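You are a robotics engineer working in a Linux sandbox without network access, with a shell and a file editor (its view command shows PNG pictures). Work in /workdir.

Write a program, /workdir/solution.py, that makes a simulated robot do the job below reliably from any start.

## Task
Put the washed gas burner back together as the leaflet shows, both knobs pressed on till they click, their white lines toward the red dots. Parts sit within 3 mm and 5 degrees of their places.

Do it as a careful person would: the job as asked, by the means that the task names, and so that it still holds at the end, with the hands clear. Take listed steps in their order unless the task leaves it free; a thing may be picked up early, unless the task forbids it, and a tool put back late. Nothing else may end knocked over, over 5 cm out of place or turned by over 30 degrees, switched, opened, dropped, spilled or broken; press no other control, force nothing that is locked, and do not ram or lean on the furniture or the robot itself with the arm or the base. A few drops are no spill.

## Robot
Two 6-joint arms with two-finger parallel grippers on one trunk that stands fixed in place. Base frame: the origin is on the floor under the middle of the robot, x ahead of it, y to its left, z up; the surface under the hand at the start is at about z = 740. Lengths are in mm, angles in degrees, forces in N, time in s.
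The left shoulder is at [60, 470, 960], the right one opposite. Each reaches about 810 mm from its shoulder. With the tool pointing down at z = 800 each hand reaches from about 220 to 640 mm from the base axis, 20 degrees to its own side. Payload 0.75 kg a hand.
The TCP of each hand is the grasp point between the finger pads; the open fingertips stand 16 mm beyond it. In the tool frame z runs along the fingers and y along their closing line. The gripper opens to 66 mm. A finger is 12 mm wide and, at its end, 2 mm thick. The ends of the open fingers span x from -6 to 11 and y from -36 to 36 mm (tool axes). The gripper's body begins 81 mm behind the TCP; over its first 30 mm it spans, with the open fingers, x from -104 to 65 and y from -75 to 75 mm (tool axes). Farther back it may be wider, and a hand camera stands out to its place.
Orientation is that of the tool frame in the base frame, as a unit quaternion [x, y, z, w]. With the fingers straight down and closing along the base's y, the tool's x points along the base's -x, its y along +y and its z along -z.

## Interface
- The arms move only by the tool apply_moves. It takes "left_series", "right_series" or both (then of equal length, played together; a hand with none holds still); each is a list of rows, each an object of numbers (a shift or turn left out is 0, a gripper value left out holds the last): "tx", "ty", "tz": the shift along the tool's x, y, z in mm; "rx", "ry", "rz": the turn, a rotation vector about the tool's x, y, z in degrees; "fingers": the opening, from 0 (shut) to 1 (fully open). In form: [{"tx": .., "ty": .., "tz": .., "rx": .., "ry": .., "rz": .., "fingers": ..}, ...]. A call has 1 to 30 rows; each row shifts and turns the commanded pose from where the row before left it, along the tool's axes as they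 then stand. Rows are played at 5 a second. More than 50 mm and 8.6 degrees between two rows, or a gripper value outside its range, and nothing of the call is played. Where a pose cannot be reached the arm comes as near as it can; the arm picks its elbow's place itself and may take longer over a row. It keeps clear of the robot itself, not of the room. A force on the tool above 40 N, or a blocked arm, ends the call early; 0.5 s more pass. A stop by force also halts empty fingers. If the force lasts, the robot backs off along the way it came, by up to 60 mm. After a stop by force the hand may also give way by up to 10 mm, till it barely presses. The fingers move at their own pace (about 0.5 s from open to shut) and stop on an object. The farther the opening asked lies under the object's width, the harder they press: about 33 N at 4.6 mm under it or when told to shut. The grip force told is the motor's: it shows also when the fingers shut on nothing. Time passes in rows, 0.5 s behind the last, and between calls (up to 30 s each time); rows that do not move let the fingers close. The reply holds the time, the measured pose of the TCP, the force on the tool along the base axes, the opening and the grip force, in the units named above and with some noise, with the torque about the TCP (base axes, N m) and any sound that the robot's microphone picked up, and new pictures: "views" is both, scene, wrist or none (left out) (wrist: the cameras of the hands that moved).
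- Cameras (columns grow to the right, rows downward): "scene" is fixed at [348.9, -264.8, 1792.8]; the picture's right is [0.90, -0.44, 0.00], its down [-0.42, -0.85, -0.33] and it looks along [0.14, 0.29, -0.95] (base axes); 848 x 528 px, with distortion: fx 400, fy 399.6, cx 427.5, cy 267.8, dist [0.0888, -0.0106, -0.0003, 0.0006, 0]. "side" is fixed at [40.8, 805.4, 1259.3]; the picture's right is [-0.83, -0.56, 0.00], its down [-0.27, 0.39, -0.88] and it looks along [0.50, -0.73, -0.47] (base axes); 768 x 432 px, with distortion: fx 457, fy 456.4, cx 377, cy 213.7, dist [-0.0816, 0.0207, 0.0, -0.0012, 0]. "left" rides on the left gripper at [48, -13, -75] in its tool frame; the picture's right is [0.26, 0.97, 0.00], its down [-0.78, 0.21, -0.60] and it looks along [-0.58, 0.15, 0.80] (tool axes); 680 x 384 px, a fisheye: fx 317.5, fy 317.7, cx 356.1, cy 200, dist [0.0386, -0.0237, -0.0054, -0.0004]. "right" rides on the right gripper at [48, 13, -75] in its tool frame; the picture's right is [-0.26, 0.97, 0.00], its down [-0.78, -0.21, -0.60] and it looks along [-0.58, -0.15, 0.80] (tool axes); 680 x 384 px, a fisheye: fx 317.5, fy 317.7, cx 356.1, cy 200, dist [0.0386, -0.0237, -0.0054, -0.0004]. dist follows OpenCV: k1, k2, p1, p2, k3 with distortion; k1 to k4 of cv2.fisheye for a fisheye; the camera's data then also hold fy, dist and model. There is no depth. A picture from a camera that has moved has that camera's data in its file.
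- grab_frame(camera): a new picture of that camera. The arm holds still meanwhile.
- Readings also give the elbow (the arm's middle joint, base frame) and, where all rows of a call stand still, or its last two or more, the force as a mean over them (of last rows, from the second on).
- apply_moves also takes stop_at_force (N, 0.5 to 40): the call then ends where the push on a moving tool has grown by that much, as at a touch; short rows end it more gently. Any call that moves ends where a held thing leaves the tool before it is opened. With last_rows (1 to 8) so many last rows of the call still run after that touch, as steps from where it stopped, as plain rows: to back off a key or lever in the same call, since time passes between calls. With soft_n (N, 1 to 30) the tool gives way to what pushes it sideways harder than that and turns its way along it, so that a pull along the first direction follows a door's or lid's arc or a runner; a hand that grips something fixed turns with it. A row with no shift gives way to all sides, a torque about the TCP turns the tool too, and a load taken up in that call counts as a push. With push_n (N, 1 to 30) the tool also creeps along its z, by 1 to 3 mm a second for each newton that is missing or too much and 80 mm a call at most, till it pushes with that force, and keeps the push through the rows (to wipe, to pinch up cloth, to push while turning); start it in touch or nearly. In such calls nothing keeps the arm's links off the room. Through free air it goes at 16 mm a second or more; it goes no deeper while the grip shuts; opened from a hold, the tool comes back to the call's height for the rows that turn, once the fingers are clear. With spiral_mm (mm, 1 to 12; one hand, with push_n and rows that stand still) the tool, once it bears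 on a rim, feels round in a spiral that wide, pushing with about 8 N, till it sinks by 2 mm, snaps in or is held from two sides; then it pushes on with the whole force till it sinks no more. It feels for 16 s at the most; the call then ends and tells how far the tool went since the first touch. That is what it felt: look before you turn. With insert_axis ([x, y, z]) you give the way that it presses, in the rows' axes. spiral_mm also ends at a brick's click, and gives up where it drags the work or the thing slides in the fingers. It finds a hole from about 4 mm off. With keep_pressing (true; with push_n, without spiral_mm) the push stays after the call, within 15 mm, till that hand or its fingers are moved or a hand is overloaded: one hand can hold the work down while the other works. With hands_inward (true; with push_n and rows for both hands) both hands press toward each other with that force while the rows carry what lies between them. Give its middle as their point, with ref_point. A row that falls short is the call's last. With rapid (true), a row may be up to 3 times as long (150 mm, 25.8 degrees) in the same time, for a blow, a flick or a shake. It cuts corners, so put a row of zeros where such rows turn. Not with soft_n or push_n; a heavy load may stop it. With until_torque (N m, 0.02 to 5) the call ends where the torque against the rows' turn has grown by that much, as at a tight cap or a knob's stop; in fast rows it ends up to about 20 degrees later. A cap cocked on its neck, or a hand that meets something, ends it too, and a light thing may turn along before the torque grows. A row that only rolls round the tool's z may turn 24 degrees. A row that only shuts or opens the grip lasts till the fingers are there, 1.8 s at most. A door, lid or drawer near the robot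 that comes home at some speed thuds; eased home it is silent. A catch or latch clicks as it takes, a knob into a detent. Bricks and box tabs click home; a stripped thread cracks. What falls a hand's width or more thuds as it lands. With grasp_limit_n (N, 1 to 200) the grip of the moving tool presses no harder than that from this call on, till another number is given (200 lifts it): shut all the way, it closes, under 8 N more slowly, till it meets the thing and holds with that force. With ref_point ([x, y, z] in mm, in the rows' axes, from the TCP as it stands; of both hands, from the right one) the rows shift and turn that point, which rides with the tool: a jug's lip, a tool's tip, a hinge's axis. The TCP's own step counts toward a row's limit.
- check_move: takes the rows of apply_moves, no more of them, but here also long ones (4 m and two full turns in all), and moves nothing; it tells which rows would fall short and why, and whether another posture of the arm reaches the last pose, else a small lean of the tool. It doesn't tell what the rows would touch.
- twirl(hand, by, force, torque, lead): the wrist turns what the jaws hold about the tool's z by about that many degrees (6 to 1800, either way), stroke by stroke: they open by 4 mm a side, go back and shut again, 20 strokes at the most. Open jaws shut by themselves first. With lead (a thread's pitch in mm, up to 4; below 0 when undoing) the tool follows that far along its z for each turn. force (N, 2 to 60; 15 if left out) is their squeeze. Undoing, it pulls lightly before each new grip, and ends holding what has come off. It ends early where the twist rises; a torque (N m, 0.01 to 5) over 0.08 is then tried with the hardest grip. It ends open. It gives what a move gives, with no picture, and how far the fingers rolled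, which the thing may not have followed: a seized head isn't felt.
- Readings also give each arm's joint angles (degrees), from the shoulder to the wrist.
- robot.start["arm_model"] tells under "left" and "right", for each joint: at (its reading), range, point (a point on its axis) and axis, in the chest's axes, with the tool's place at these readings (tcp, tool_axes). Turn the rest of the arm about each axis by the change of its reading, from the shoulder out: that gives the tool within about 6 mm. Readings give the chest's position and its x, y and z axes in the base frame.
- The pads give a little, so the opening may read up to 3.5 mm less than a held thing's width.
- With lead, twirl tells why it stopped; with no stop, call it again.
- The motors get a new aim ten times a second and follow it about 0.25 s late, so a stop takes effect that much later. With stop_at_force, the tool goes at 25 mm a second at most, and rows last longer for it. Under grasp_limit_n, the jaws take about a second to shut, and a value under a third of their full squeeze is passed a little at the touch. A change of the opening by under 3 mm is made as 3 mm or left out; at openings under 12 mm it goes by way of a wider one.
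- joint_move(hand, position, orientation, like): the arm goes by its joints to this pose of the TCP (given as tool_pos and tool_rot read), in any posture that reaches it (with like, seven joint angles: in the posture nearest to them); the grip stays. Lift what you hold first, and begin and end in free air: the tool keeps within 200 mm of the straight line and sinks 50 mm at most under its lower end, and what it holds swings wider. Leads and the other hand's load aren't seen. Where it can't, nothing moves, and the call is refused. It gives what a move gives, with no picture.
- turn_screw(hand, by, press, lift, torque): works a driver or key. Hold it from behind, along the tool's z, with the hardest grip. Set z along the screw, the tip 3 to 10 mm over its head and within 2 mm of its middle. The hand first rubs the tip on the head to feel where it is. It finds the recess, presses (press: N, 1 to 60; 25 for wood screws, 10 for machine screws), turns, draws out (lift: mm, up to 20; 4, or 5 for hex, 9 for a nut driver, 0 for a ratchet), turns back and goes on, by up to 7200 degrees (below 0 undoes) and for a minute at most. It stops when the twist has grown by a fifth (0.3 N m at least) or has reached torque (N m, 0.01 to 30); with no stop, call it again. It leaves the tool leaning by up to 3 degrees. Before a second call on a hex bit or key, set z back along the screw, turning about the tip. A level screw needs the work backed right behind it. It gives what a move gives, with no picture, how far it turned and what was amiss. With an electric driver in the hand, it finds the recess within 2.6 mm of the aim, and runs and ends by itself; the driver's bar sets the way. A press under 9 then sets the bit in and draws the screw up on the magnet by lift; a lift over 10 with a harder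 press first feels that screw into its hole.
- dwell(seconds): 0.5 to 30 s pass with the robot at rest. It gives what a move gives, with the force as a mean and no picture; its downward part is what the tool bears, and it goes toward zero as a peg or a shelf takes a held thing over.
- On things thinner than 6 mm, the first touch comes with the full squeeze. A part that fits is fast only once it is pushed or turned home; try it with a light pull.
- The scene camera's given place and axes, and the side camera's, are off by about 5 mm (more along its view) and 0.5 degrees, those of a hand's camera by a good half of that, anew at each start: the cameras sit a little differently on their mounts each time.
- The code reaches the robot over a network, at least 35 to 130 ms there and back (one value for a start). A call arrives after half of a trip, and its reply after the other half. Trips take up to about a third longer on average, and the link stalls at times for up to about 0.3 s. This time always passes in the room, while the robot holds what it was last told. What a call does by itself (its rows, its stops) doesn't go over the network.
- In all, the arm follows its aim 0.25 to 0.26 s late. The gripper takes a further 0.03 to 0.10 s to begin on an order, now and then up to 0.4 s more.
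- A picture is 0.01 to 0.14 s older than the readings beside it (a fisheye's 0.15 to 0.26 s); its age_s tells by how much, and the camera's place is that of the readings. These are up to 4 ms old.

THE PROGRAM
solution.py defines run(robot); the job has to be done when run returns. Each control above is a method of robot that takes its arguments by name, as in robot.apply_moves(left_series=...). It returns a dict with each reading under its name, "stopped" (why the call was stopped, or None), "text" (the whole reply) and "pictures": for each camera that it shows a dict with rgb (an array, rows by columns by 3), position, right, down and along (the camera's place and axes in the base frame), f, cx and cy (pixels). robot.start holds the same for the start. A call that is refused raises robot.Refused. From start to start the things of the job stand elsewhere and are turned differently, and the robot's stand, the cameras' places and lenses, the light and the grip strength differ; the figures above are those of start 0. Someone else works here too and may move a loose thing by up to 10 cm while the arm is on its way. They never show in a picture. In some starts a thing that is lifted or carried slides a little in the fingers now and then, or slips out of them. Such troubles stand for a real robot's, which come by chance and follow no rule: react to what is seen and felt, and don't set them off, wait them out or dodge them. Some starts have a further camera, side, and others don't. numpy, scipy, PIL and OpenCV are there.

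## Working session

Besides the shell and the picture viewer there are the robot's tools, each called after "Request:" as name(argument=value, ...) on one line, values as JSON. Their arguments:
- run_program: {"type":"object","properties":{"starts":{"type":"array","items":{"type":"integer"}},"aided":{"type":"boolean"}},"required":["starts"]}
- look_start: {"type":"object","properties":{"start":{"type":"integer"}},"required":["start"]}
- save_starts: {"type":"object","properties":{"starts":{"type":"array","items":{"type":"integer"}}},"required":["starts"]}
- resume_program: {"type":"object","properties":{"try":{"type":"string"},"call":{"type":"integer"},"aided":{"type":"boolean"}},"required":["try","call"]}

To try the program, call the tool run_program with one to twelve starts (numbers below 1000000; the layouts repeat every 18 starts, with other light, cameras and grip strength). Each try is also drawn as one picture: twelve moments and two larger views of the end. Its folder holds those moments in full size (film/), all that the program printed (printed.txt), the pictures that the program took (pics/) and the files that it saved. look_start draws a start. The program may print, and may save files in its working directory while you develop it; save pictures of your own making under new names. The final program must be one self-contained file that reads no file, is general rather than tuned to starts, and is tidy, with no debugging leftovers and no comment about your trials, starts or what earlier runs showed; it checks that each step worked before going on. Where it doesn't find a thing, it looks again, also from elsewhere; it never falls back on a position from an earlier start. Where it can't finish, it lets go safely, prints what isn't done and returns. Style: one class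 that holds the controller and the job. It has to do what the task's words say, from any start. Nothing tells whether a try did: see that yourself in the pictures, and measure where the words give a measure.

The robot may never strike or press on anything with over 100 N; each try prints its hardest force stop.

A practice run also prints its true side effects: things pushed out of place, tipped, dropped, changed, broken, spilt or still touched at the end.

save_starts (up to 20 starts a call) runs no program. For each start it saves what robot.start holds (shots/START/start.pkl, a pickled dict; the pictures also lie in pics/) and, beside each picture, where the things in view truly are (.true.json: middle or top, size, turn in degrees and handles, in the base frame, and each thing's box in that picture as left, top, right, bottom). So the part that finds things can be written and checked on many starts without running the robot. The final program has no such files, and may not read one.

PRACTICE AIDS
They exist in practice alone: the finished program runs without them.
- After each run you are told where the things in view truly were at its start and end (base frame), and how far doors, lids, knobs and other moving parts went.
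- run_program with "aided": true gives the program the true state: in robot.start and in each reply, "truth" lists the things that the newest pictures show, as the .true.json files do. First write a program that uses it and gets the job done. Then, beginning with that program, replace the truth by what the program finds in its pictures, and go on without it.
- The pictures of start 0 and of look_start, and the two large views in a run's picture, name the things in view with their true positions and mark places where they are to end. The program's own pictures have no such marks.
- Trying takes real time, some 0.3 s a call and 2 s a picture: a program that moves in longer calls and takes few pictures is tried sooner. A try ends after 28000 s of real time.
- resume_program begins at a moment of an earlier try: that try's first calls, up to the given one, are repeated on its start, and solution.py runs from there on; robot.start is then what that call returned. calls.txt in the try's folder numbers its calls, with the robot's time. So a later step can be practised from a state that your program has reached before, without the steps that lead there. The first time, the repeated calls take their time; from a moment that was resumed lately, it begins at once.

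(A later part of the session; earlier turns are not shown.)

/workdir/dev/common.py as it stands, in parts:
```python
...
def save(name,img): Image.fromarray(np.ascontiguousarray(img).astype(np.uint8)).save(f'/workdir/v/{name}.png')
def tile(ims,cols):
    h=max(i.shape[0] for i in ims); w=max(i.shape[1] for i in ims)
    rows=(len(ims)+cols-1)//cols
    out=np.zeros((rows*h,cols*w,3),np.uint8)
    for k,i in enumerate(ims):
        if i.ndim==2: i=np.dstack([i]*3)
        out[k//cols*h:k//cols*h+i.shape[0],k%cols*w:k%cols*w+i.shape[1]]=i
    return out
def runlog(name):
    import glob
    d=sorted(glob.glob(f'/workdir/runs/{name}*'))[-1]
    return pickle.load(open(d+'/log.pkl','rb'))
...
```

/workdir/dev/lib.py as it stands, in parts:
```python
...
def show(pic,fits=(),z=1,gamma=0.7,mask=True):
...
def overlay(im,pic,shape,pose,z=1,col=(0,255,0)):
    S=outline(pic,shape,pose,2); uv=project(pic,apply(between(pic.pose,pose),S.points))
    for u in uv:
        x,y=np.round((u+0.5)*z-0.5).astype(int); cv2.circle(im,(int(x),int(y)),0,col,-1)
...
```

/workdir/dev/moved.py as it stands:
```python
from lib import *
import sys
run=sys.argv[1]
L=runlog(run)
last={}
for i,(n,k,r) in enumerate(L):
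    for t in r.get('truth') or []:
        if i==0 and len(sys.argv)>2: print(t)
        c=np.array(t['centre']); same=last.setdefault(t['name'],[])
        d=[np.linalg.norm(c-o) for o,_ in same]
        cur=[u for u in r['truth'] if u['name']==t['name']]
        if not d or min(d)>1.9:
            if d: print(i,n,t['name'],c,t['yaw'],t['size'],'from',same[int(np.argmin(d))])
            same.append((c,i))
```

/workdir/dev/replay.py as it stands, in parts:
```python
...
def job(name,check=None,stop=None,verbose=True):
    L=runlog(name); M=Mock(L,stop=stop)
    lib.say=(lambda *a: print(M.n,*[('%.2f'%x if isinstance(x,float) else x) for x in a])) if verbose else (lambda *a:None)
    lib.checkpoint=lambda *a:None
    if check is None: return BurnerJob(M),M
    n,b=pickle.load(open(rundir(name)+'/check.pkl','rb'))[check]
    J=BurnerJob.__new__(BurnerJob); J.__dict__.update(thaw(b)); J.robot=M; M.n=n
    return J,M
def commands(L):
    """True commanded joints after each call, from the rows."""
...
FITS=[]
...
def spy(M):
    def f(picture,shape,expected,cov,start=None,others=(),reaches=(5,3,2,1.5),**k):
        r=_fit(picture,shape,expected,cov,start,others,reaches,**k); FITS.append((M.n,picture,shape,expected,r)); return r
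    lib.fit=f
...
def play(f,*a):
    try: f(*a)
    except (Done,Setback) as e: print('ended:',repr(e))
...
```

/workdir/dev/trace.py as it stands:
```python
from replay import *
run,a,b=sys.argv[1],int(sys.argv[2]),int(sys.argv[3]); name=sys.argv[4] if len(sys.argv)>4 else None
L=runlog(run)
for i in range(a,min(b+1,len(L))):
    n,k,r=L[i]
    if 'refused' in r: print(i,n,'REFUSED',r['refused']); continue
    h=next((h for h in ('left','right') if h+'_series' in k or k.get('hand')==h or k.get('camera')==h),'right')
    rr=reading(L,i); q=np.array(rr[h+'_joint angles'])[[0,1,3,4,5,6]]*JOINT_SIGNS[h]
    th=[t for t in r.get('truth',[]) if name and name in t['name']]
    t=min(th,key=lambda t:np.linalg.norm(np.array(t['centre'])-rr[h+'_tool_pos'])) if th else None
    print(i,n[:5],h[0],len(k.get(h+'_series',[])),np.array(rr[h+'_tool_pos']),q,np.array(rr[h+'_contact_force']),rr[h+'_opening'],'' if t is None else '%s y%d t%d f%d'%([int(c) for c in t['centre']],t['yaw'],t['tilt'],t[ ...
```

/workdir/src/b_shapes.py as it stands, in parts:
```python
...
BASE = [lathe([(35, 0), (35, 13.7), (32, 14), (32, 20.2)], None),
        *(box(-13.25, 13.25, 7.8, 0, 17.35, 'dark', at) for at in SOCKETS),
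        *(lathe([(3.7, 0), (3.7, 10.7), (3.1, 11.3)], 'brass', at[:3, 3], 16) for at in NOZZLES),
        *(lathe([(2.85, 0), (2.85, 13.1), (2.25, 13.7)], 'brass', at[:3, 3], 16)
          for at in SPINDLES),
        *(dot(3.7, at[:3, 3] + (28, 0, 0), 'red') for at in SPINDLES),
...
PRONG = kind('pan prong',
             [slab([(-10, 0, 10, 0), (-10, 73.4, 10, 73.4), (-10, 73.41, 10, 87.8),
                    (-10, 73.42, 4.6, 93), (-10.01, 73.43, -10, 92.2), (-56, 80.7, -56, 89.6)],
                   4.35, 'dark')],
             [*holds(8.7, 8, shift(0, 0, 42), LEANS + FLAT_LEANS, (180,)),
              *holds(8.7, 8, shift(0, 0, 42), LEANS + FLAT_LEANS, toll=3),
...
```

```bash
cd /workdir && dev/x <<'E'
L=runlog('016'); C=commands(L)
prev=None
for i,h,Q,q,r in C:
    if prev is not None and (42<=i<=62 or i>=73):
        d=np.diff(Q,axis=0)
        print(i,'dq',(q-prev)[[0,1,2,4]],'lag',Q[-1]-q,'cmd3',d[:,2][np.abs(d[:,2])>0.005],'F',r[h+'_contact_force'])
    prev=q
for rng in (range(12,32),range(43,63),range(75,95)):
    X=np.array([np.r_[Q[-1]-q,1] for i,h,Q,q,r in C if i in rng]); Y=np.array([np.r_[r[h+'_contact_force'],r[h+'_moment']] for i,h,Q,q,r in C if i in rng])
    A=np.linalg.lstsq(X,Y,rcond=None)[0]; print(A.T,(Y-X@A).std(0),Y.std(0))
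E
```

```text
42 dq [-0.7  0.3 -0.2 -0.4] lag [-0.1   0.09 -0.47 -0.01 -0.26 -0.5 ] cmd3 [-0.7  -0.35 -0.36] F [-14.3, -4.4, -1.6]
43 dq [ 0.6  0.1 -0.1 -0.1] lag [ 0.2   0.32 -0.84 -0.79  0.27  0.41] cmd3 [-0.23 -0.24] F [-12.9, -5.7, -1.8]
44 dq [ 0.1  1.  -2.7  2.5] lag [ 0.15 -0.29  0.27 -0.47 -0.65 -0.04] cmd3 [-1.59] F [-15.1, -4.4, -2.7]
45 dq [-0.3 -1.1  3.7 -3. ] lag [-0.04 -1.68  0.18 -0.17 -0.29 -0.65] cmd3 [0.7  1.49 1.43] F [17.9, 5.7, -0.6]
46 dq [-0.1 -0.2  0.3  0.3] lag [ 0.07 -1.85  0.26 -0.77 -0.25 -0.11] cmd3 [0.37] F [7.8, 2.8, -1.8]
47 dq [ 0.2  0.  -1.9  1.2] lag [ 0.19 -0.22  0.2  -0.25 -0.66 -0.25] cmd3 [-0.7  -0.62 -0.64] F [-7.7, -2.6, -0.4]
48 dq [ 0.1  1.2 -2.1  1.2] lag [ 0.1  -0.09  0.08 -0.55 -0.64 -0.13] cmd3 [-2.22] F [-10.4, -4.7, -1.3]
49 dq [-0.3 -0.1  0.5 -0.1] lag [ 0.04 -1.86  0.65 -0.75 -0.54  0.08] cmd3 [0.7  0.37] F [18.2, 6.5, 0.0]
50 dq [ 0.4 -0.1  1.8 -2.5] lag [ 0.1  -1.85  0.92 -0.78 -0.63  0.24] cmd3 [1.06 1.01] F [10.7, 2.2, -1.8]
51 dq [-0.5 -0.6  1.6 -0.3] lag [-0.01 -1.77  0.36 -0.72 -0.31 -0.09] cmd3 [0.52 0.51] F [12.1, 3.5, -0.3]
52 dq [ 0.6  0.3 -2.   1.2] lag [ 0.09 -0.15  0.11 -0.05 -0.54 -0.42] cmd3 [-0.7  -0.77 -0.79] F [-9.6, -3.4, -0.3]
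53 dq [-0.5  0.4  0.5 -0.8] lag [-0.08 -0.15  0.61 -0.36 -0.41 -0.14] cmd3 [0.7  0.15 0.14] F [-7.8, -2.0, 0.6]
54 dq [-0.1  0.2 -1.2  1.4] lag [ 0.05 -0.16  0.11 -0.99 -0.51  0.43] cmd3 [-0.7 -1. ] F [-15.0, -3.7, -1.7]
55 dq [ 0.  -0.4 -0.3  0.4] lag [ 0.05 -1.83  0.25 -0.39 -0.39 -0.14] cmd3 [-0.07 -0.08] F [7.5, 2.4, -2.1]
56 dq [ 0.4 -1.   3.6 -2.4] lag [ 0.11 -1.66  0.19  0.05 -0.24 -0.91] cmd3 [0.7  1.45 1.39] F [13.3, 3.8, -0.5]
57 dq [-0.4  0.9 -4.9  3.9] lag [-0.03 -0.2   0.11 -0.21 -0.55 -0.91] cmd3 [-0.7  -2.07 -2.21] F [-6.4, -2.4, 0.3]
58 dq [ 0.5  0.2  2.2 -2.6] lag [ 0.13 -0.42  0.58 -0.36 -0.27 -0.46] cmd3 [0.7  1.01 0.96] F [4.2, 1.3, 1.8]
59 dq [-0.5 -1.   0.3  1.4] lag [ 0.11 -1.76  0.3  -0.33 -0.18 -0.09] cmd3 [0.02] F [16.6, 5.9, 1.5]
60 dq [ 1.   0.1 -0.3 -0.6] lag [ 0.04 -0.15  0.01 -0.99 -0.46  0.2 ] cmd3 [-0.45 -0.06 -0.07] F [-2.2, -0.4, 0.8]
61 dq [-0.9  0.3  1.2 -1. ] lag [ 0.03 -0.09  0.45 -0.68 -0.39 -0.09] cmd3 [0.7  0.49 0.46] F [-2.3, 0.1, 1.7]
62 dq [ 0.5  0.1  0.7 -1. ] lag [ 0.08  0.01  0.35 -0.08 -0.3  -0.71] cmd3 [0.3 0.3] F [-2.7, -2.0, 0.2]
73 dq [-0.4  0.7 -1.1  0.2] lag [-0.02  0.37 -0.61 -0.68  0.03  0.53] cmd3 [-0.57 -0.58] F [-9.2, -1.4, -1.4]
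74 dq [ 0.2 -0.1  1.  -0.9] lag [ 0.33 -1.27  0.51 -0.78 -0.66  0.42] cmd3 [0.7  0.72 0.71] F [10.9, 1.7, -0.4]
75 dq [ 0.3 -0.9  0.7  0. ] lag [ 0.26 -0.95  0.11 -0.82 -0.1   0.07] cmd3 [0.29] F [10.8, 1.8, -0.8]
76 dq [-0.7  1.4 -1.8  0.9] lag [ 0.1   0.04 -0.31 -0.9  -0.12 -0.05] cmd3 [-0.7  -0.75 -0.76] F [-8.6, -2.1, -0.8]
77 dq [ 0.2 -1.6  1.2 -0.2] lag [ 0.22 -1.27  0.65 -0.93 -0.57  0.37] cmd3 [0.7  0.73 0.72] F [5.6, 1.3, -1.2]
78 dq [-0.3  0.3 -0.7  0.9] lag [-0.03  0.4  -0.38 -0.87 -0.22  0.16] cmd3 [-0.7  -1.03] F [-5.0, -1.2, 0.8]
79 dq [ 0.4  0.7  1.6 -2.6] lag [ 0.25  0.29  0.24 -0.97 -0.26  0.14] cmd3 [0.7  0.77 0.75] F [0.6, 0.1, 3.4]
80 dq [-0.4  0.5 -0.9  0.8] lag [ 0.02  0.29 -0.47 -0.97 -0.21  0.13] cmd3 [-0.7  -0.91] F [-8.2, -1.4, -0.4]
81 dq [ 0.3 -0.9  0.8 -0.5] lag [ 0.11 -1.14  0.48 -0.94 -0.5   0.21] cmd3 [0.7  1.05] F [7.3, 0.7, -2.0]
82 dq [-0.1 -0.1 -1.5  2.1] lag [-0.14 -1.2  -0.63 -0.74  0.06 -0.23] cmd3 [-0.7  -0.94 -0.96] F [0.9, 0.0, -4.9]
83 dq [ 0.2  0.9 -0.9 -0.5] lag [ 0.21  0.17 -0.43 -0.92  0.01  0.07] cmd3 [-0.35 -0.35] F [-7.4, -1.5, -1.1]
84 dq [ 0.2  0.5  1.3 -1.1] lag [ 0.17  0.13  0.32 -0.83 -0.42  0.24] cmd3 [0.7  0.69 0.67] F [2.5, 0.4, 2.2]
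85 dq [-0.5 -1.2  1.3 -0.9] lag [-0.03 -1.15  0.35 -0.91 -0.23  0.18] cmd3 [0.67 0.66] F [7.4, 1.1, -1.6]
86 dq [ 0.2  0.6 -1.1  1.1] lag [ 0.1   0.26 -0.29 -0.79 -0.11 -0.13] cmd3 [-0.7  -1.04] F [-5.9, -1.0, -0.6]
87 dq [-0.6 -1.2 -0.1  1. ] lag [ 0.11 -1.02 -0.31 -1.   -0.19  0.25] cmd3 [-0.05 -0.07] F [-4.1, -0.5, -4.8]
88 dq [ 1.   1.6  0.6 -2.1] lag [ 0.05  0.39  0.15 -0.82 -0.14  0.16] cmd3 [0.7  0.2  0.16] F [3.1, 0.6, 3.3]
89 dq [-0.5 -0.4 -0.3  0.8] lag [-0.01 -1.16 -0.32 -0.95 -0.08  0.37] cmd3 [-0.7  -0.07] F [2.1, 0.0, -5.2]
90 dq [-0.3 -0.3  1.  -0.7] lag [ 0.02 -1.02 -0.04 -0.88 -0.18 -0.14] cmd3 [0.7  0.59] F [10.4, 1.6, -0.2]
91 dq [ 0.4 -0.4 -1.   1.3] lag [ 0.27 -0.97 -0.55 -1.01 -0.04  0.  ] cmd3 [-0.7  -0.4  -0.41] F [0.8, 0.4, -5.0]
92 dq [-0.3  1.8 -0.6 -1.1] lag [ 0.09 -0.08 -0.16 -0.97 -0.16  0.19] cmd3 [-0.1  -0.11] F [-0.9, -0.5, 1.5]
93 dq [ 0.  -1.2  0.7  0.6] lag [-0.01 -1.16  0.28 -0.9  -0.16  0.38] cmd3 [0.7  0.22 0.22] F [9.8, 2.3, -1.6]
94 dq [ 0.6  0.4 -1.   0.5] lag [ 0.12  0.34 -0.5  -0.88 -0.18 -0.19] cmd3 [-0.7  -0.54 -0.54] F [-5.4, -0.7, 0.0]
[[ 12.79  -7.98  19.7  -21.59  20.97   8.59 -17.12]
 [ -0.34  -0.29  -0.06   2.52   1.62  -0.05   1.88]
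 [  0.86   2.05   3.71  -4.31   0.7    2.78  -1.28]
 [ -0.     0.     0.01  -0.02   0.25  -0.21  -0.07]
 [  0.3    0.03   0.29  -0.67  -0.16   0.17  -0.43]
 [  0.22   0.02   0.22  -0.35  -0.04   0.18  -0.21]] [3.81 0.36 0.84 0.05 0.1  0.08] [10.18  0.55  1.49  0.07  0.13  0.1 ]
[[  2.65 -10.33   8.18  -6.46  15.25  -9.19  -8.45]
 [ -3.14  -3.32   2.99  -1.79   4.58  -2.2   -2.49]
 [ -2.23   0.82   2.65  -0.79   3.22  -1.42   0.33]
 [  0.07   0.    -0.07  -0.12   0.03  -0.15  -0.08]
 [  0.01  -0.06  -0.11  -0.25   0.02  -0.33  -0.21]
 [ -0.02  -0.02  -0.07  -0.06  -0.09  -0.07  -0.08]] [3.68 1.35 0.96 0.07 0.11 0.02] [11.15  3.71  1.28  0.08  0.14  0.03]
[[-1.54 -4.53 15.05  5.59 14.91 -4.35  8.61]
 [ 0.56 -0.85  2.51  1.77  2.66 -0.28  1.99]
 [-2.46  3.44  6.34 -3.63  3.43 -3.13 -0.91]
 [ 0.   -0.04  0.01  0.01 -0.15 -0.28 -0.03]
 [-0.18  0.17  0.19 -0.04  0.19 -0.15  0.11]
 [ 0.02  0.03  0.03  0.13  0.07  0.12  0.13]] [2.66 0.57 0.76 0.06 0.12 0.03] [6.21 1.16 2.5  0.07 0.16 0.04]
```

```bash
cd /workdir/dev && python trace.py 015_start2 400 432 prong | sed 's/  */ /g' | cut -c1-150| awk 'NR<16 || NR%3==0'; python trace.py 015_start12 339 372 prong | sed 's/  */ /g'| cut -c1-150;  python trace.py 015_start12 387 394 prong | sed 's/  */ /g'| cut -c1-150
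```

```text
400 joint r 0 [ 290.4 -621.2 1008.2] [-33.5 -14.6 115.6 0.3 79.3 -3.5] [ 0.8 -0.6 2.9] 66.0 [662, -371, 790] y-90 t3 f742
401 grab_ l 0 [ 365.7 13.8 1047.5] [-35.3 31.5 78.7 -83.2 80.1 -21.4] [-1.3 1.6 0.5] 19.4 [377, -2, 1066] y143 t115 f1021
402 apply l 30 [621.4 15.7 922.6] [-36.7 52.8 45.3 -15.2 33.7 23. ] [-2.8 2.4 1.5] 19.4 [608, -3, 918] y43 t1 f871
403 apply l 6 [625.8 11.9 885.1] [-36.7 56.9 44.6 -16.9 30.3 24.8] [-9.6 8. 0.2] 19.4 [613, -7, 880] y43 t1 f833
404 grab_ l 0 [625.8 11.9 885.1] [-36.7 56.9 44.6 -16.9 30.3 24.8] [-9.6 8. 0.2] 19.4 [613, -7, 880] y43 t1 f833
405 apply l 4 [625. 12. 878.4] [-36.9 56.5 47.2 -17.6 27.1 26.2] [ 17. -12.7 1. ] 19.4 [612, -7, 873] y43 t1 f827
406 apply l 1 [624.9 11.9 878.7] [-36.9 56.5 47.2 -17.6 27.1 26.3] [ 8.2 -5.5 -0.7] 19.4 [612, -7, 874] y43 t1 f827
407 apply l 1 [627.3 11.1 881.4] [-36.9 56.5 47.2 -17.6 26. 26. ] [12. -7.2 -0.6] 19.4 [615, -8, 877] y44 t2 f830
408 apply l 1 [627.6 10.9 882.1] [-36.9 56.5 47.3 -17.4 25.7 26.1] [ 8.8 -4.7 -0.7] 19.4 [615, -8, 877] y44 t2 f830
409 apply l 1 [626.4 9.8 882. ] [-36.9 56.4 47.3 -18.3 25.9 27.3] [ 7.2 -5.9 0.2] 19.4 [614, -9, 877] y43 t2 f830
410 apply l 3 [631. 6.3 878.5] [-36.8 57.2 48.3 -23.5 21.4 32.5] [-0.7 0.8 8.3] 19.4 [619, -13, 874] y43 t1 f828
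411 apply l 4 [622.6 14.3 873.4] [-37.1 56.8 46.5 -14.7 29.2 23.6] [ 4.2 -2.9 -0.9] 19.4 [610, -4, 869] y43 t7 f821
412 joint l 0 [623.1 14. 875.6] [-36.9 56.7 46.4 -16. 29.2 24.7] [ 9.2 -5.3 -3.1] 19.4 [610, -4, 871] y43 t7 f824
413 grab_ l 0 [623.1 14. 875.6] [-36.9 56.7 46.4 -16. 29.2 24.7] [ 9.2 -5.3 -3.1] 19.4 [610, -4, 871] y43 t7 f824
414 apply l 5 [628.5 9.7 897.1] [-37.3 63.3 26.8 -8.7 47. 16.2] [-13.5 11. 0. ] 19.4 [614, -9, 892] y43 t1 f845
417 apply l 1 [627. 12. 885.5] [-37.3 63.3 28.5 -8.5 46.1 16.3] [ 5.4 -3.9 -0.2] 19.4 [613, -7, 880] y43 t0 f834
420 apply l 1 [629.4 10.2 878.7] [-37.3 64. 28.8 -8.8 44.3 16.3] [ 5.8 -4.5 3.1] 19.4 [615, -9, 874] y44 t1 f827
423 apply l 1 [627.8 10.9 872.2] [-37.3 63.7 30.4 -9.1 43.3 17.2] [ 5.8 -4. 2.1] 19.4 [614, -8, 867] y43 t1 f820
426 apply l 1 [627.5 10.9 867.1] [-37.3 64. 30.7 -9.2 42.8 17.5] [-7. 5.9 1.9] 19.4 [613, -8, 862] y43 t0 f815
429 apply l 1 [628.2 10.6 861.8] [-37.3 64.4 31.1 -9.3 41.9 17.6] [-0.7 0.4 5. ] 19.4 [614, -8, 857] y43 t0 f810
432 apply l 2 [628.4 9.8 861.7] [-37.2 64. 32.3 -10. 40.4 18.7] [ 14.1 -10.9 0. ] 19.4 [614, -8, 857] y42 t2 f810
339 apply r 3 [ 570.1 -252.2 834.7] [ 19.7 47.2 59.9 10. 71.3 105.2] [-10.1 -2.9 1.1] 8.9 [571, -226, 790] y-90 t3 f741
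340 apply r 5 [ 566.6 -255.1 862.1] [ 19.6 45.2 58.3 9.7 75.9 105.7] [ 1.2 0.6 -6.4] 8.9 [566, -229, 817] y-89 t4 f768
341 grab_ r 0 [ 566.6 -255.1 862.1] [ 19.6 45.2 58.3 9.7 75.9 105.7] [ 1.2 0.6 -6.4] 8.9 [566, -229, 817] y-89 t4 f769
342 apply r 30 [ 399.2 -53.1 1111.7] [53.3 7.7 81.5 -8.8 47.1 66.9] [6.7 9.9 1.9] 8.6 [409, -17, 1070] y-29 t53 f1021
343 apply r 7 [ 373. -35.5 1113.1] [ 56.9 5.1 86.7 -11.2 40. 62.5] [ 6.4 10.4 1. ] 8.6 [382, 2, 1073] y-22 t59 f1025
344 grab_ r 0 [ 373. -35.5 1113.1] [ 56.9 5.1 86.7 -11.2 40. 62.5] [ 6.4 10.4 1. ] 8.6 [382, 2, 1073] y-22 t59 f1025
345 apply l 30 [ 380.1 128.2 1136.6] [-38.3 -5.3 94.3 -27.3 49.8 -78.2] [-0.4 0.3 2.8] 34.1 [382, 2, 1073] y-22 t59 f1025
346 apply l 3 [ 376.6 121.9 1135.6] [-39.1 -5. 94.3 -27.7 49.2 -79. ] [-2.4 2.5 0.4] 34.1 [382, 2, 1073] y-22 t59 f1025
347 apply l 6 [ 376.8 59.5 1135.2] [-46.5 2.9 85.2 -21.3 46.8 -88.7] [-5.6 6.3 -3.2] 34.1 [381, 2, 1074] y-22 t59 f1026
348 apply l 6 [ 392.7 18.1 1098.7] [-48.9 11.4 80.8 -20.1 42.6 -90.2] [-5.4 6.7 -2.7] 34.1 [381, 2, 1074] y-22 t59 f1026
349 apply l 4 [ 400.7 2.3 1083.2] [-49.5 15. 78.6 -20. 41.1 -90.3] [-6.4 6.1 -2.9] 34.1 [381, 1, 1074] y-22 t59 f1026
350 apply l 3 [ 402.1 1.3 1083.9] [-49.5 15. 78.6 -19.9 40.5 -90.3] [-2.6 3.7 -0.2] 19.4 [383, 1, 1075] y-23 t60 f1027
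351 apply r 2 [ 373.8 -37.7 1114.8] [ 56.8 4.7 87.1 -11.8 39.7 62.4] [0.6 1.3 1.2] 24.7 [383, 0, 1075] y-24 t60 f1027
352 apply r 7 [ 327.8 -83.7 1170.7] [ 59.1 -7.5 91.2 -12.3 47.2 62.9] [4.4 4.9 2.1] 24.7 [383, 0, 1074] y-24 t60 f1027
353 apply r 6 [ 329.2 -141. 1167.9] [ 52.4 -16.1 100.2 -4.9 46.1 53.7] [3.4 6.5 4.7] 24.7 [383, 0, 1074] y-24 t60 f1027
354 apply r 30 [ 289.5 -621.3 1015.2] [-35.1 -13.7 113.4 2.4 82.5 -6. ] [ 1.2 -0.2 3.4] 66.0 [451, -189, 751] y-91 t0 f740
355 apply r 4 [ 290.4 -621. 1000.3] [-34.9 -13.1 115.8 2.4 79.4 -5.9] [0.3 0.2 3.9] 66.0 [567, -130, 789] y-91 t4 f741
356 joint r 0 [ 288.7 -620.5 999.9] [-33.9 -13. 115.7 0.7 79.9 -4.3] [-4.4 3.3 -2.8] 66.0 [567, -130, 789] y-91 t4 f741
357 grab_ l 0 [ 401.4 0.1 1082.3] [-49.6 15.2 78.5 -19.9 40.4 -90.2] [-0.9 1.8 -1. ] 19.4 [383, -1, 1073] y-24 t60 f1026
358 apply l 28 [552.6 171. 875.9] [ -22.3 35.1 108.5 -139.5 43.8 -18.5] [-5.6 2.8 2.8] 19.4 [540, 158, 879] y41 t6 f832
359 grab_ l 0 [552.6 171. 875.9] [ -22.3 35.1 108.5 -139.5 43.8 -18.5] [-5.6 2.8 2.8] 19.4 [540, 158, 879] y41 t6 f832
360 apply l 4 [551.4 164.7 877.6] [ -21.9 36.7 107.5 -137.8 48.3 -19.3] [-6.9 1.6 2.8] 19.4 [538, 152, 882] y38 t3 f834
361 apply l 1 [552.7 165.4 875.6] [ -21.8 37.3 107.3 -138.3 48.7 -19.1] [-6.3 1.7 2.4] 19.4 [540, 153, 880] y39 t3 f833
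362 apply l 1 [552.5 166. 871.9] [ -21.8 37.7 107.3 -138.4 48.8 -18.8] [-5.8 1.2 3.2] 19.4 [539, 153, 876] y38 t3 f829
363 apply l 1 [553.7 166.3 869.7] [ -21.6 38.2 107. -138.4 49.2 -18.7] [-6.1 2.7 3.2] 19.4 [541, 153, 874] y38 t3 f827
364 apply l 1 [554.6 165.6 870. ] [ -21.6 38.4 106.7 -138.3 49.3 -18.7] [-7.3 2.7 7.2] 19.4 [541, 153, 874] y38 t3 f827
365 apply l 1 [555.6 164.8 869.3] [ -21.7 38.5 106.4 -138.3 48.9 -18.7] [-6.1 3.4 9.3] 19.4 [542, 152, 874] y39 t4 f827
366 apply l 1 [556.5 162.9 869. ] [ -22. 38.5 106. -138.3 47.8 -18.2] [-2.5 1.8 12.9] 19.4 [544, 150, 873] y39 t7 f826
367 apply l 1 [557.6 160.2 867.8] [ -22.4 38.4 105.5 -138.2 46.4 -17.7] [-0.7 -1.1 15. ] 19.4 [545, 147, 872] y39 t11 f824
368 apply l 3 [557.5 160.4 863.5] [ -21.9 38.7 104.6 -134.7 45.5 -20.3] [ 0.9 -5.5 9.8] 19.4 [546, 145, 872] y38 t15 f825
369 apply l 3 [558.8 158.7 857.8] [ -22.6 39.7 104.6 -137.9 45.7 -17.6] [ 7.9 -7.1 7.5] 19.4 [549, 140, 870] y40 t23 f823
370 apply l 3 [559.4 157.6 852. ] [ -22.4 41. 103.9 -137.5 47. -17.5] [ 2.5 -0.4 -0.1] 19.4 [553, 135, 866] y39 t33 f823
371 apply l 2 [559.1 157.1 852.3] [ -22.4 41.1 103.9 -137.4 47.1 -17.8] [ 0.2 -1.4 -1.9] 19.4 [552, 135, 867] y39 t33 f824
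372 apply l 2 [559.7 156.8 855.6] [ -22.4 40.8 103.8 -137.4 47.2 -17.8] [ 1.6 -0.8 -5.9] 33.6 [539, 45, 856] y-47 t0 f810
387 apply r 3 [ 568.4 -154.5 838.3] [ 21.8 49.5 61.2 36.4 60.8 -83. ] [13.2 5.5 -3.8] 24.2 [567, -130, 789] y-91 t4 f741
388 apply r 3 [ 568.2 -154.6 838.4] [ 21.8 49.4 61.2 36.4 60.8 -83. ] [13.4 5.2 -0.4] 8.9 [567, -130, 790] y-91 t4 f741
389 apply r 5 [ 564.1 -156.6 861.2] [ 22. 47.7 59.6 34.5 64.9 -80.3] [ 1.3 0.4 -10.9] 8.9 [563, -133, 812] y-92 t4 f763
390 grab_ r 0 [ 564.1 -156.6 861.2] [ 22. 47.7 59.6 34.5 64.9 -80.3] [ 1.3 0.4 -10.9] 8.9 [563, -133, 812] y-92 t4 f763
391 apply r 30 [ 368.5 -28.8 1111.9] [49.6 14.5 68.2 16.5 65.1 27.6] [11.5 11.9 -0.2] 14.4 [388, -9, 1068] y-161 t7 f1019
392 apply r 1 [ 368.5 -28.9 1112. ] [49.6 14.5 68.2 16.5 65.1 27.6] [11.7 11.3 -0.8] 14.4 [388, -10, 1068] y-161 t7 f1019
393 grab_ r 0 [ 368.5 -28.9 1112. ] [49.6 14.5 68.2 16.5 65.1 27.6] [11.7 11.3 -0.8] 14.4 [388, -10, 1068] y-161 t7 f1019
394 apply l 30 [ 333.6 126.9 1120.4] [ -43.2 -10.1 101.1 -24.4 49.1 -150.3] [0.7 0.2 3.1] 34.1 [299, 86, 1021] y-162 t9 f989
```

```bash
cd /workdir && cat >> dev/replay.py <<'E'
def fromcheck(run,check,stop,verbose=False):
    J,M=job(run,check,stop=stop,verbose=verbose); spy(M)
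    play(J.assemble,check+1 if isinstance(check,int) else 0)
    return J,M
E
dev/x <<'E'
ims=[]
for run,ch,calls in (('015_start0',6,(271,273)),('015_start2',8,(401,404)),('015_start12',8,(344,359))):
    FITS.clear(); fromcheck(run,ch,max(calls))
    for n in calls:
        F=[f for f in FITS if f[0]==n and f[2] is PRONG.shape]
        f=max(F,key=lambda f:f[4].quality*f[4].count**.25)
        B=[g for g in FITS if g[0]==n and g[2] is BASE]
        im=show(f[1],[f[4]]+[g[4] for g in B],1,0.6); overlay(im,f[1],f[2],f[3],1,(255,255,0)); cv2.putText(im,run+' %d'%n,(4,14),0,0.5,(255,255,255),1); ims.append(im)
save('f',tile(ims,2))
E
```

```text
ended: Done('end of log')
ended: Done('end of log')
ended: Done('end of log')
```

View /workdir/v/f.png

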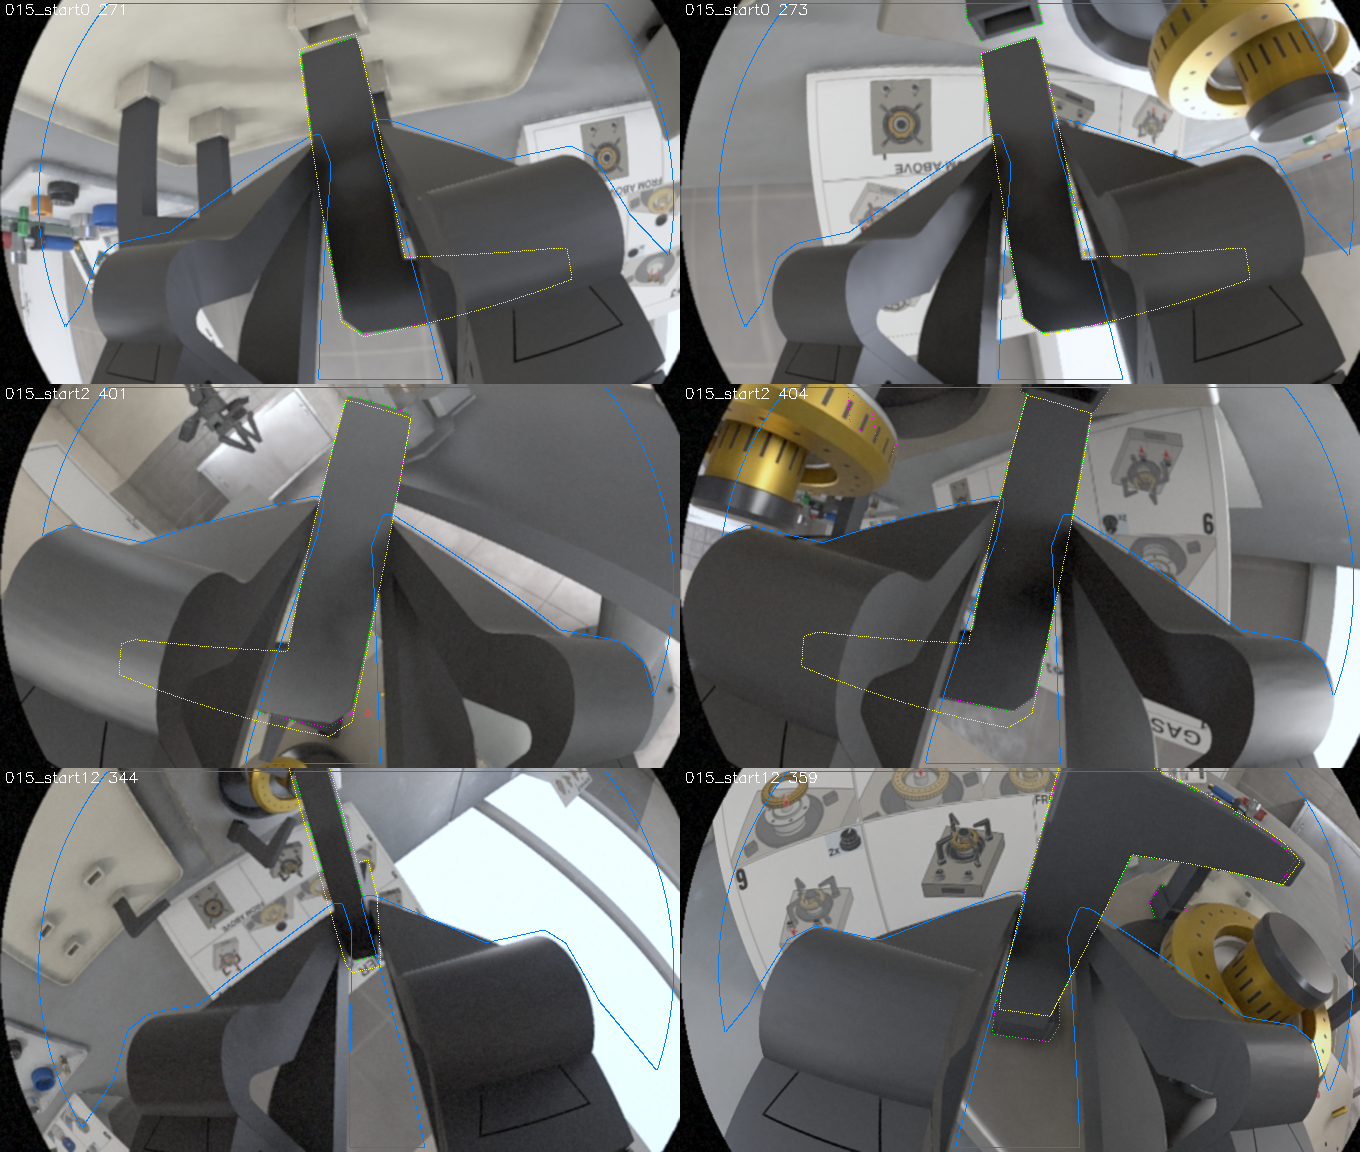

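```bash
cd /workdir && dev/n 015_start7 | tail -32 | cut -c1-200; cd dev; python trace.py 015_start7 176 194 'flame' | sed 's/  */ /g' | cut -c1-150; cd ..; dev/n 015_start9 | tail -12; cd dev; python trace.py 015_start9 104 117 'bowl tray' | sed 's/  */ /g' | cut -c1-150; python moved.py 015_start5 | tail -3; cd ..; dev/n 015_start5 | tail -7;  grep -h "out of reach" runs/015_start7/notes.txt | head -3
```

```text
 160 294 down [ 2.15 -1.44 -1.28] stalled 10.54 [-2.9, 2.4, 16.9]
 160 294 inserted [ 2.44 0.88 -1.28 0.44 -1.9 -0.02] False
 164 298 measure burner head 0.96 151 [493.1 111.83 821.51] -54.11 [-1.31 0.77 0.35]
 164 298 result [ 0.77 0.1 -0.63 -0.43 -0.06 -0.49]
 164 298 checkpoint 3
 170 318 measure flame ring 0.90 245 [423.91 -93.34 744.26] 0.27 [-1.28 -0.21 0.1 ]
 170 318 MOVE flame ring _pick right 7.22 540 48.00
 173 328 measure flame ring 0.96 234 [423.21 -93.67 743.84] 0.48 [-0.69 -0.32 -0.41]
 174 330 settled 0 [-1.17 -0.49 0.16]
 176 333 settled 1 [-0.36 0.11 1.38]
 177 334 closed 18.80 17.70
 179 336 held 0.92 274 [ 2.56 -0.66 -1.15 -1.04 -4.45 -1.77]
 179 336 MOVE flame ring _put right 5.76
 181 342 held 0.78 261 [-0.06 -0.12 -0.01 0.05 0.06 -0.44]
 181 342 base right 0.96 49 [ 0.04 -0.48 -0.02 -0.04 -0.01 -0.04]
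 183 344 down [ 0.28 -0.14 10.92] stalled 1.44 [9.7, 12.6, -4.3]
 184 345 down [-0.22 -0.14 9.3 ] stalled 2.02 [8.2, 10.6, -2.9]
 185 346 down [ 0.59 0.32 10.11] stalled 6.23 [5.4, 8.3, -2.2]
 186 347 down [0.83 0.49 9.03] stalled 7.62 [5.6, 8.3, -2.3]
 187 348 down [ 0.28 -0.18 7.74] stalled 8.68 [0.6, -1.4, -2.1]
 188 349 down [ 0.23 -0.08 7.81] stalled 11.78 [-6.3, -7.4, -2.1]
 189 349 down [0.73 0.76 7.74] stalled 14.68 [1.8, 1.7, -0.3]
 190 350 down [0.25 0.45 4.88] stalled 13.39 [3.0, 3.8, -0.2]
 191 351 down [0.25 0.21 4.33] stalled 15.56 [-10.2, -11.7, 0.5]
 192 369 !! ['the right tool went since the first touch: [-2.8, -6.8, -3.6]']
 192 369 felt [-4.62 -3.08 1.73 1.01 -2.79 1.23]
 192 369 inserted [-4.62 -3.08 1.73 1.01 -2.79 1.23] False
 194 372 !! ["right hand out of reach, approached as far as the arm can: row 1 (row 1: the arm can't take that pose from this posture; short by 0.0 mm and 3.0 degrees)"]
 194 372 Traceback (most recent call last):
 BurnerJob(robot).run()
<run_path>.Setback: the right arm was stopped (out of reach)

176 apply r 3 [ 421.3 -140.3 763.8] [ 57.1 39.4 109.2 -89.4 38.4 134.6] [-3.6 -4.8 4.3] 28.0 [423, -97, 750] y180 t0 f744
177 apply r 3 [ 421.8 -139.6 764. ] [ 57.1 39.5 109.1 -89.5 38.5 134.6] [-3. -5.3 4.4] 18.8 [423, -98, 751] y-179 t0 f744
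178 apply r 5 [ 421. -141.7 795.3] [ 57. 34.3 110.3 -84. 38.7 127.2] [ 4.6 6. -8.5] 18.4 [424, -99, 780] y178 t5 f769
179 grab_ r 0 [ 421. -141.7 795.3] [ 57. 34.3 110.3 -84. 38.7 127.2] [ 4.6 6. -8.5] 18.4 [424, -99, 780] y178 t5 f769
180 apply r 23 [515.1 71.4 893.9] [ 52.6 54.8 43.4 -14.5 41.5 22.1] [1.3 1.7 0.9] 18.4 [491, 108, 880] y-144 t1 f872
181 grab_ r 0 [515.1 71.4 893.9] [ 52.6 54.8 43.4 -14.5 41.5 22.1] [1.3 1.7 0.9] 18.4 [491, 108, 880] y-144 t1 f872
182 apply r 4 [517.8 72.2 889.3] [ 52.5 54.9 44.6 -15. 39. 22.5] [ 8.8 12.8 -4.5] 18.4 [493, 109, 876] y-144 t0 f869
183 apply r 1 [518.1 71.8 888.2] [ 52.4 54.8 44.9 -15. 38.7 22.5] [ 9.7 12.6 -4.3] 18.4 [493, 108, 875] y-144 t0 f868
184 apply r 1 [517.6 71.8 886.6] [ 52.4 54.8 45.3 -15.1 38.3 22.6] [ 8.2 10.6 -2.9] 18.4 [493, 108, 873] y-144 t0 f866
185 apply r 1 [518.3 72.1 887.3] [ 52.4 54.8 45.3 -15.2 38. 22.8] [ 5.4 8.3 -2.2] 18.4 [494, 109, 874] y-144 t1 f867
186 apply r 1 [518.5 72.2 886.2] [ 52.4 54.8 45.7 -15.4 37.4 23. ] [ 5.6 8.3 -2.3] 18.4 [494, 109, 873] y-144 t1 f865
187 apply r 1 [517.9 71.5 884.9] [ 52.4 54.8 45.8 -15.4 37.6 23.2] [ 0.6 -1.4 -2.1] 18.4 [494, 108, 871] y-144 t1 f864
188 apply r 1 [517.8 71.5 884.9] [ 52.4 54.8 45.7 -15.3 37.6 23.2] [-6.3 -7.4 -2.1] 18.4 [493, 108, 871] y-144 t1 f864
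189 apply r 1 [518.4 72.4 884.7] [ 52.4 54.8 45.9 -15.4 37.1 23.3] [ 1.8 1.7 -0.3] 18.4 [494, 109, 871] y-144 t1 f864
190 apply r 1 [518. 72.2 882. ] [ 52.4 54.8 46.5 -15.6 36.4 23.2] [ 3. 3.8 -0.2] 18.4 [493, 109, 869] y-144 t1 f861
191 apply r 1 [518. 72. 881.5] [ 52.4 54.9 46.3 -15.6 36.7 23.2] [-10.2 -11.7 0.5] 18.4 [493, 109, 868] y-144 t1 f861
192 apply r 3 [516.1 66.3 878. ] [ 51.8 52.1 53.6 -15.8 29.7 23.4] [10.8 10.4 6.7] 18.2 [491, 103, 868] y-143 t6 f854
193 apply r 2 [515.7 65.9 878. ] [ 51.7 51.9 53.7 -15. 29.8 22.7] [12.3 12.6 3.4] 18.2 [491, 103, 868] y-143 t6 f854
194 apply r 2 [517.6 63.2 877.6] [ 51.5 52. 53.6 -15. 30.2 22.8] [-4.1 -7.5 -0.7] 28.2 [491, 103, 867] y-144 t5 f855
 103 229 measure mixer tube 1.00 61 [460.19 -69.03 831.03] -131.20 [-0.26 -0.16 0.29]
 103 229 result [ 0.14 -0.58 0.48 0.39 0.36 0.71]
 103 229 checkpoint 1
 106 239 measure mixer tube 0.91 34 [542.95 104.64 740.19] -0.01 [ 1.17 -1.36 0.07]
 106 239 MOVE mixer tube _pick left 7.44 191 28.00
 109 248 measure mixer tube 0.93 76 [542.3 105.03 740.6 ] 0.44 [-0.65 0.4 0.41]
 110 249 settled 0 [ 0.13 -0.91 -1. ]
 117 259 settled 5 [-1.83 3.97 -5.72]
 117 259 Traceback (most recent call last):
 BurnerJob(robot).run()
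<run_path>.Setback: the fingers do not get round the mixer tube

104 apply l 30 [538.4 120.1 921.2] [ -31.2 41.1 56.4 -16.1 67.9 -121. ] [-6.6 3.8 -1.3] 66.0 [453, 256, 746] y-92 t0 f740
105 apply l 11 [541.8 130.8 840.4] [ -29.4 46.2 63. -20.2 58.7 -123.4] [ 2.1 -0.8 3.7] 66.0 [453, 256, 746] y-92 t0 f740
106 grab_ l 0 [541.8 130.8 840.4] [ -29.4 46.2 63. -20.2 58.7 -123.4] [ 2.1 -0.8 3.7] 66.0 [453, 256, 746] y-92 t0 f740
107 apply l 30 [527.4 107.8 819.5] [-41.3 41.7 78. 18. 35.9 -41.6] [ 1.1 -0.4 2.2] 28.0 [453, 256, 746] y-92 t0 f740
108 apply l 5 [527.2 108.4 791.6] [-41.4 44.5 78.6 20.5 32.8 -44.5] [0.2 0.6 1.8] 28.0 [453, 256, 746] y-92 t0 f740
109 grab_ l 0 [527.2 108.4 791.6] [-41.4 44.5 78.6 20.5 32.8 -44.5] [0.2 0.6 1.8] 28.0 [453, 256, 746] y-92 t0 f740
110 apply l 4 [532.5 112.6 785.4] [-40.7 45.7 77.6 20.3 33. -43.9] [-7.1 6.8 2. ] 28.0 [453, 256, 746] y-92 t0 f740
111 apply l 4 [543.6 105.2 771.3] [-40.5 49.3 73.8 20.3 32.4 -43.4] [-9.4 7.5 9.6] 28.2 [457, 253, 746] y-91 t0 f740
112 apply l 4 [543.7 105.3 771.1] [-40.5 49.3 73.7 20.1 32.4 -42.7] [-2.5 1.6 12.1] 28.0 [457, 253, 746] y-91 t0 f740
113 apply l 4 [544. 105.3 771. ] [-40.5 49.3 73.7 20.3 32.3 -43.3] [-1.6 -2.5 17.4] 28.0 [457, 253, 746] y-91 t0 f740
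114 apply l 4 [544.1 105.3 771. ] [-40.5 49.4 73.4 19.9 32.7 -42.8] [-5.6 2.1 18.5] 27.8 [457, 252, 746] y-91 t0 f740
115 apply l 4 [544.4 105.2 770.7] [-40.5 49.4 73.6 20.2 32.3 -43.2] [-4.3 -0.6 23.4] 28.0 [457, 252, 746] y-91 t0 f740
116 apply l 4 [544.6 105.3 770.7] [-40.5 49.4 73.7 20.3 32.2 -43.3] [-1.6 -2.3 27. ] 28.0 [457, 252, 746] y-91 t0 f740
117 apply l 4 [544.6 105.5 770.7] [-40.4 49.4 73.7 20.3 32.2 -43.2] [-1. -2.5 28.6] 27.5 [457, 252, 746] y-91 t0 f740
0 start pan prong [ 615. -320.  790.] -90.0 [66.0, 9.0, 93.0] from (array([ 555., -320.,  790.]), 0)
0 start gas knob [455. 362. 756.] -91.0 [38.0, 38.0, 24.0] from (array([394., 352., 756.]), 0)
54 apply_moves drip bowl [549. 226. 752.] -91.0 [150.0, 150.0, 17.0] from (array([556., 256., 752.]), 0)
 53 169 measure drip bowl 1.00 277 [550.54 255. 742.18] -1.55 [ 1.58 -1.47 -1.81]
 53 169 MOVE drip bowl _pick left 8.50 104 28.00
 55 175 measure drip bowl 0.09 243 [548.78 256.17 741.98] -1.49 [-1.76 1.17 -0.2 ]
 55 175 Traceback (most recent call last):
 BurnerJob(robot).run()
<run_path>.Setback: the drip bowl is not where it was seen

 194   372    !! ["right hand out of reach, approached as far as the arm can: row 1 (row 1: the arm can't take that pose from this posture; short by 0.0 mm and 3.0 degrees)"]
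    raise Setback(f'the {arm.name} arm was stopped ({reply["stopped"] or "out of reach"})')
<run_path>.Setback: the right arm was stopped (out of reach)
```

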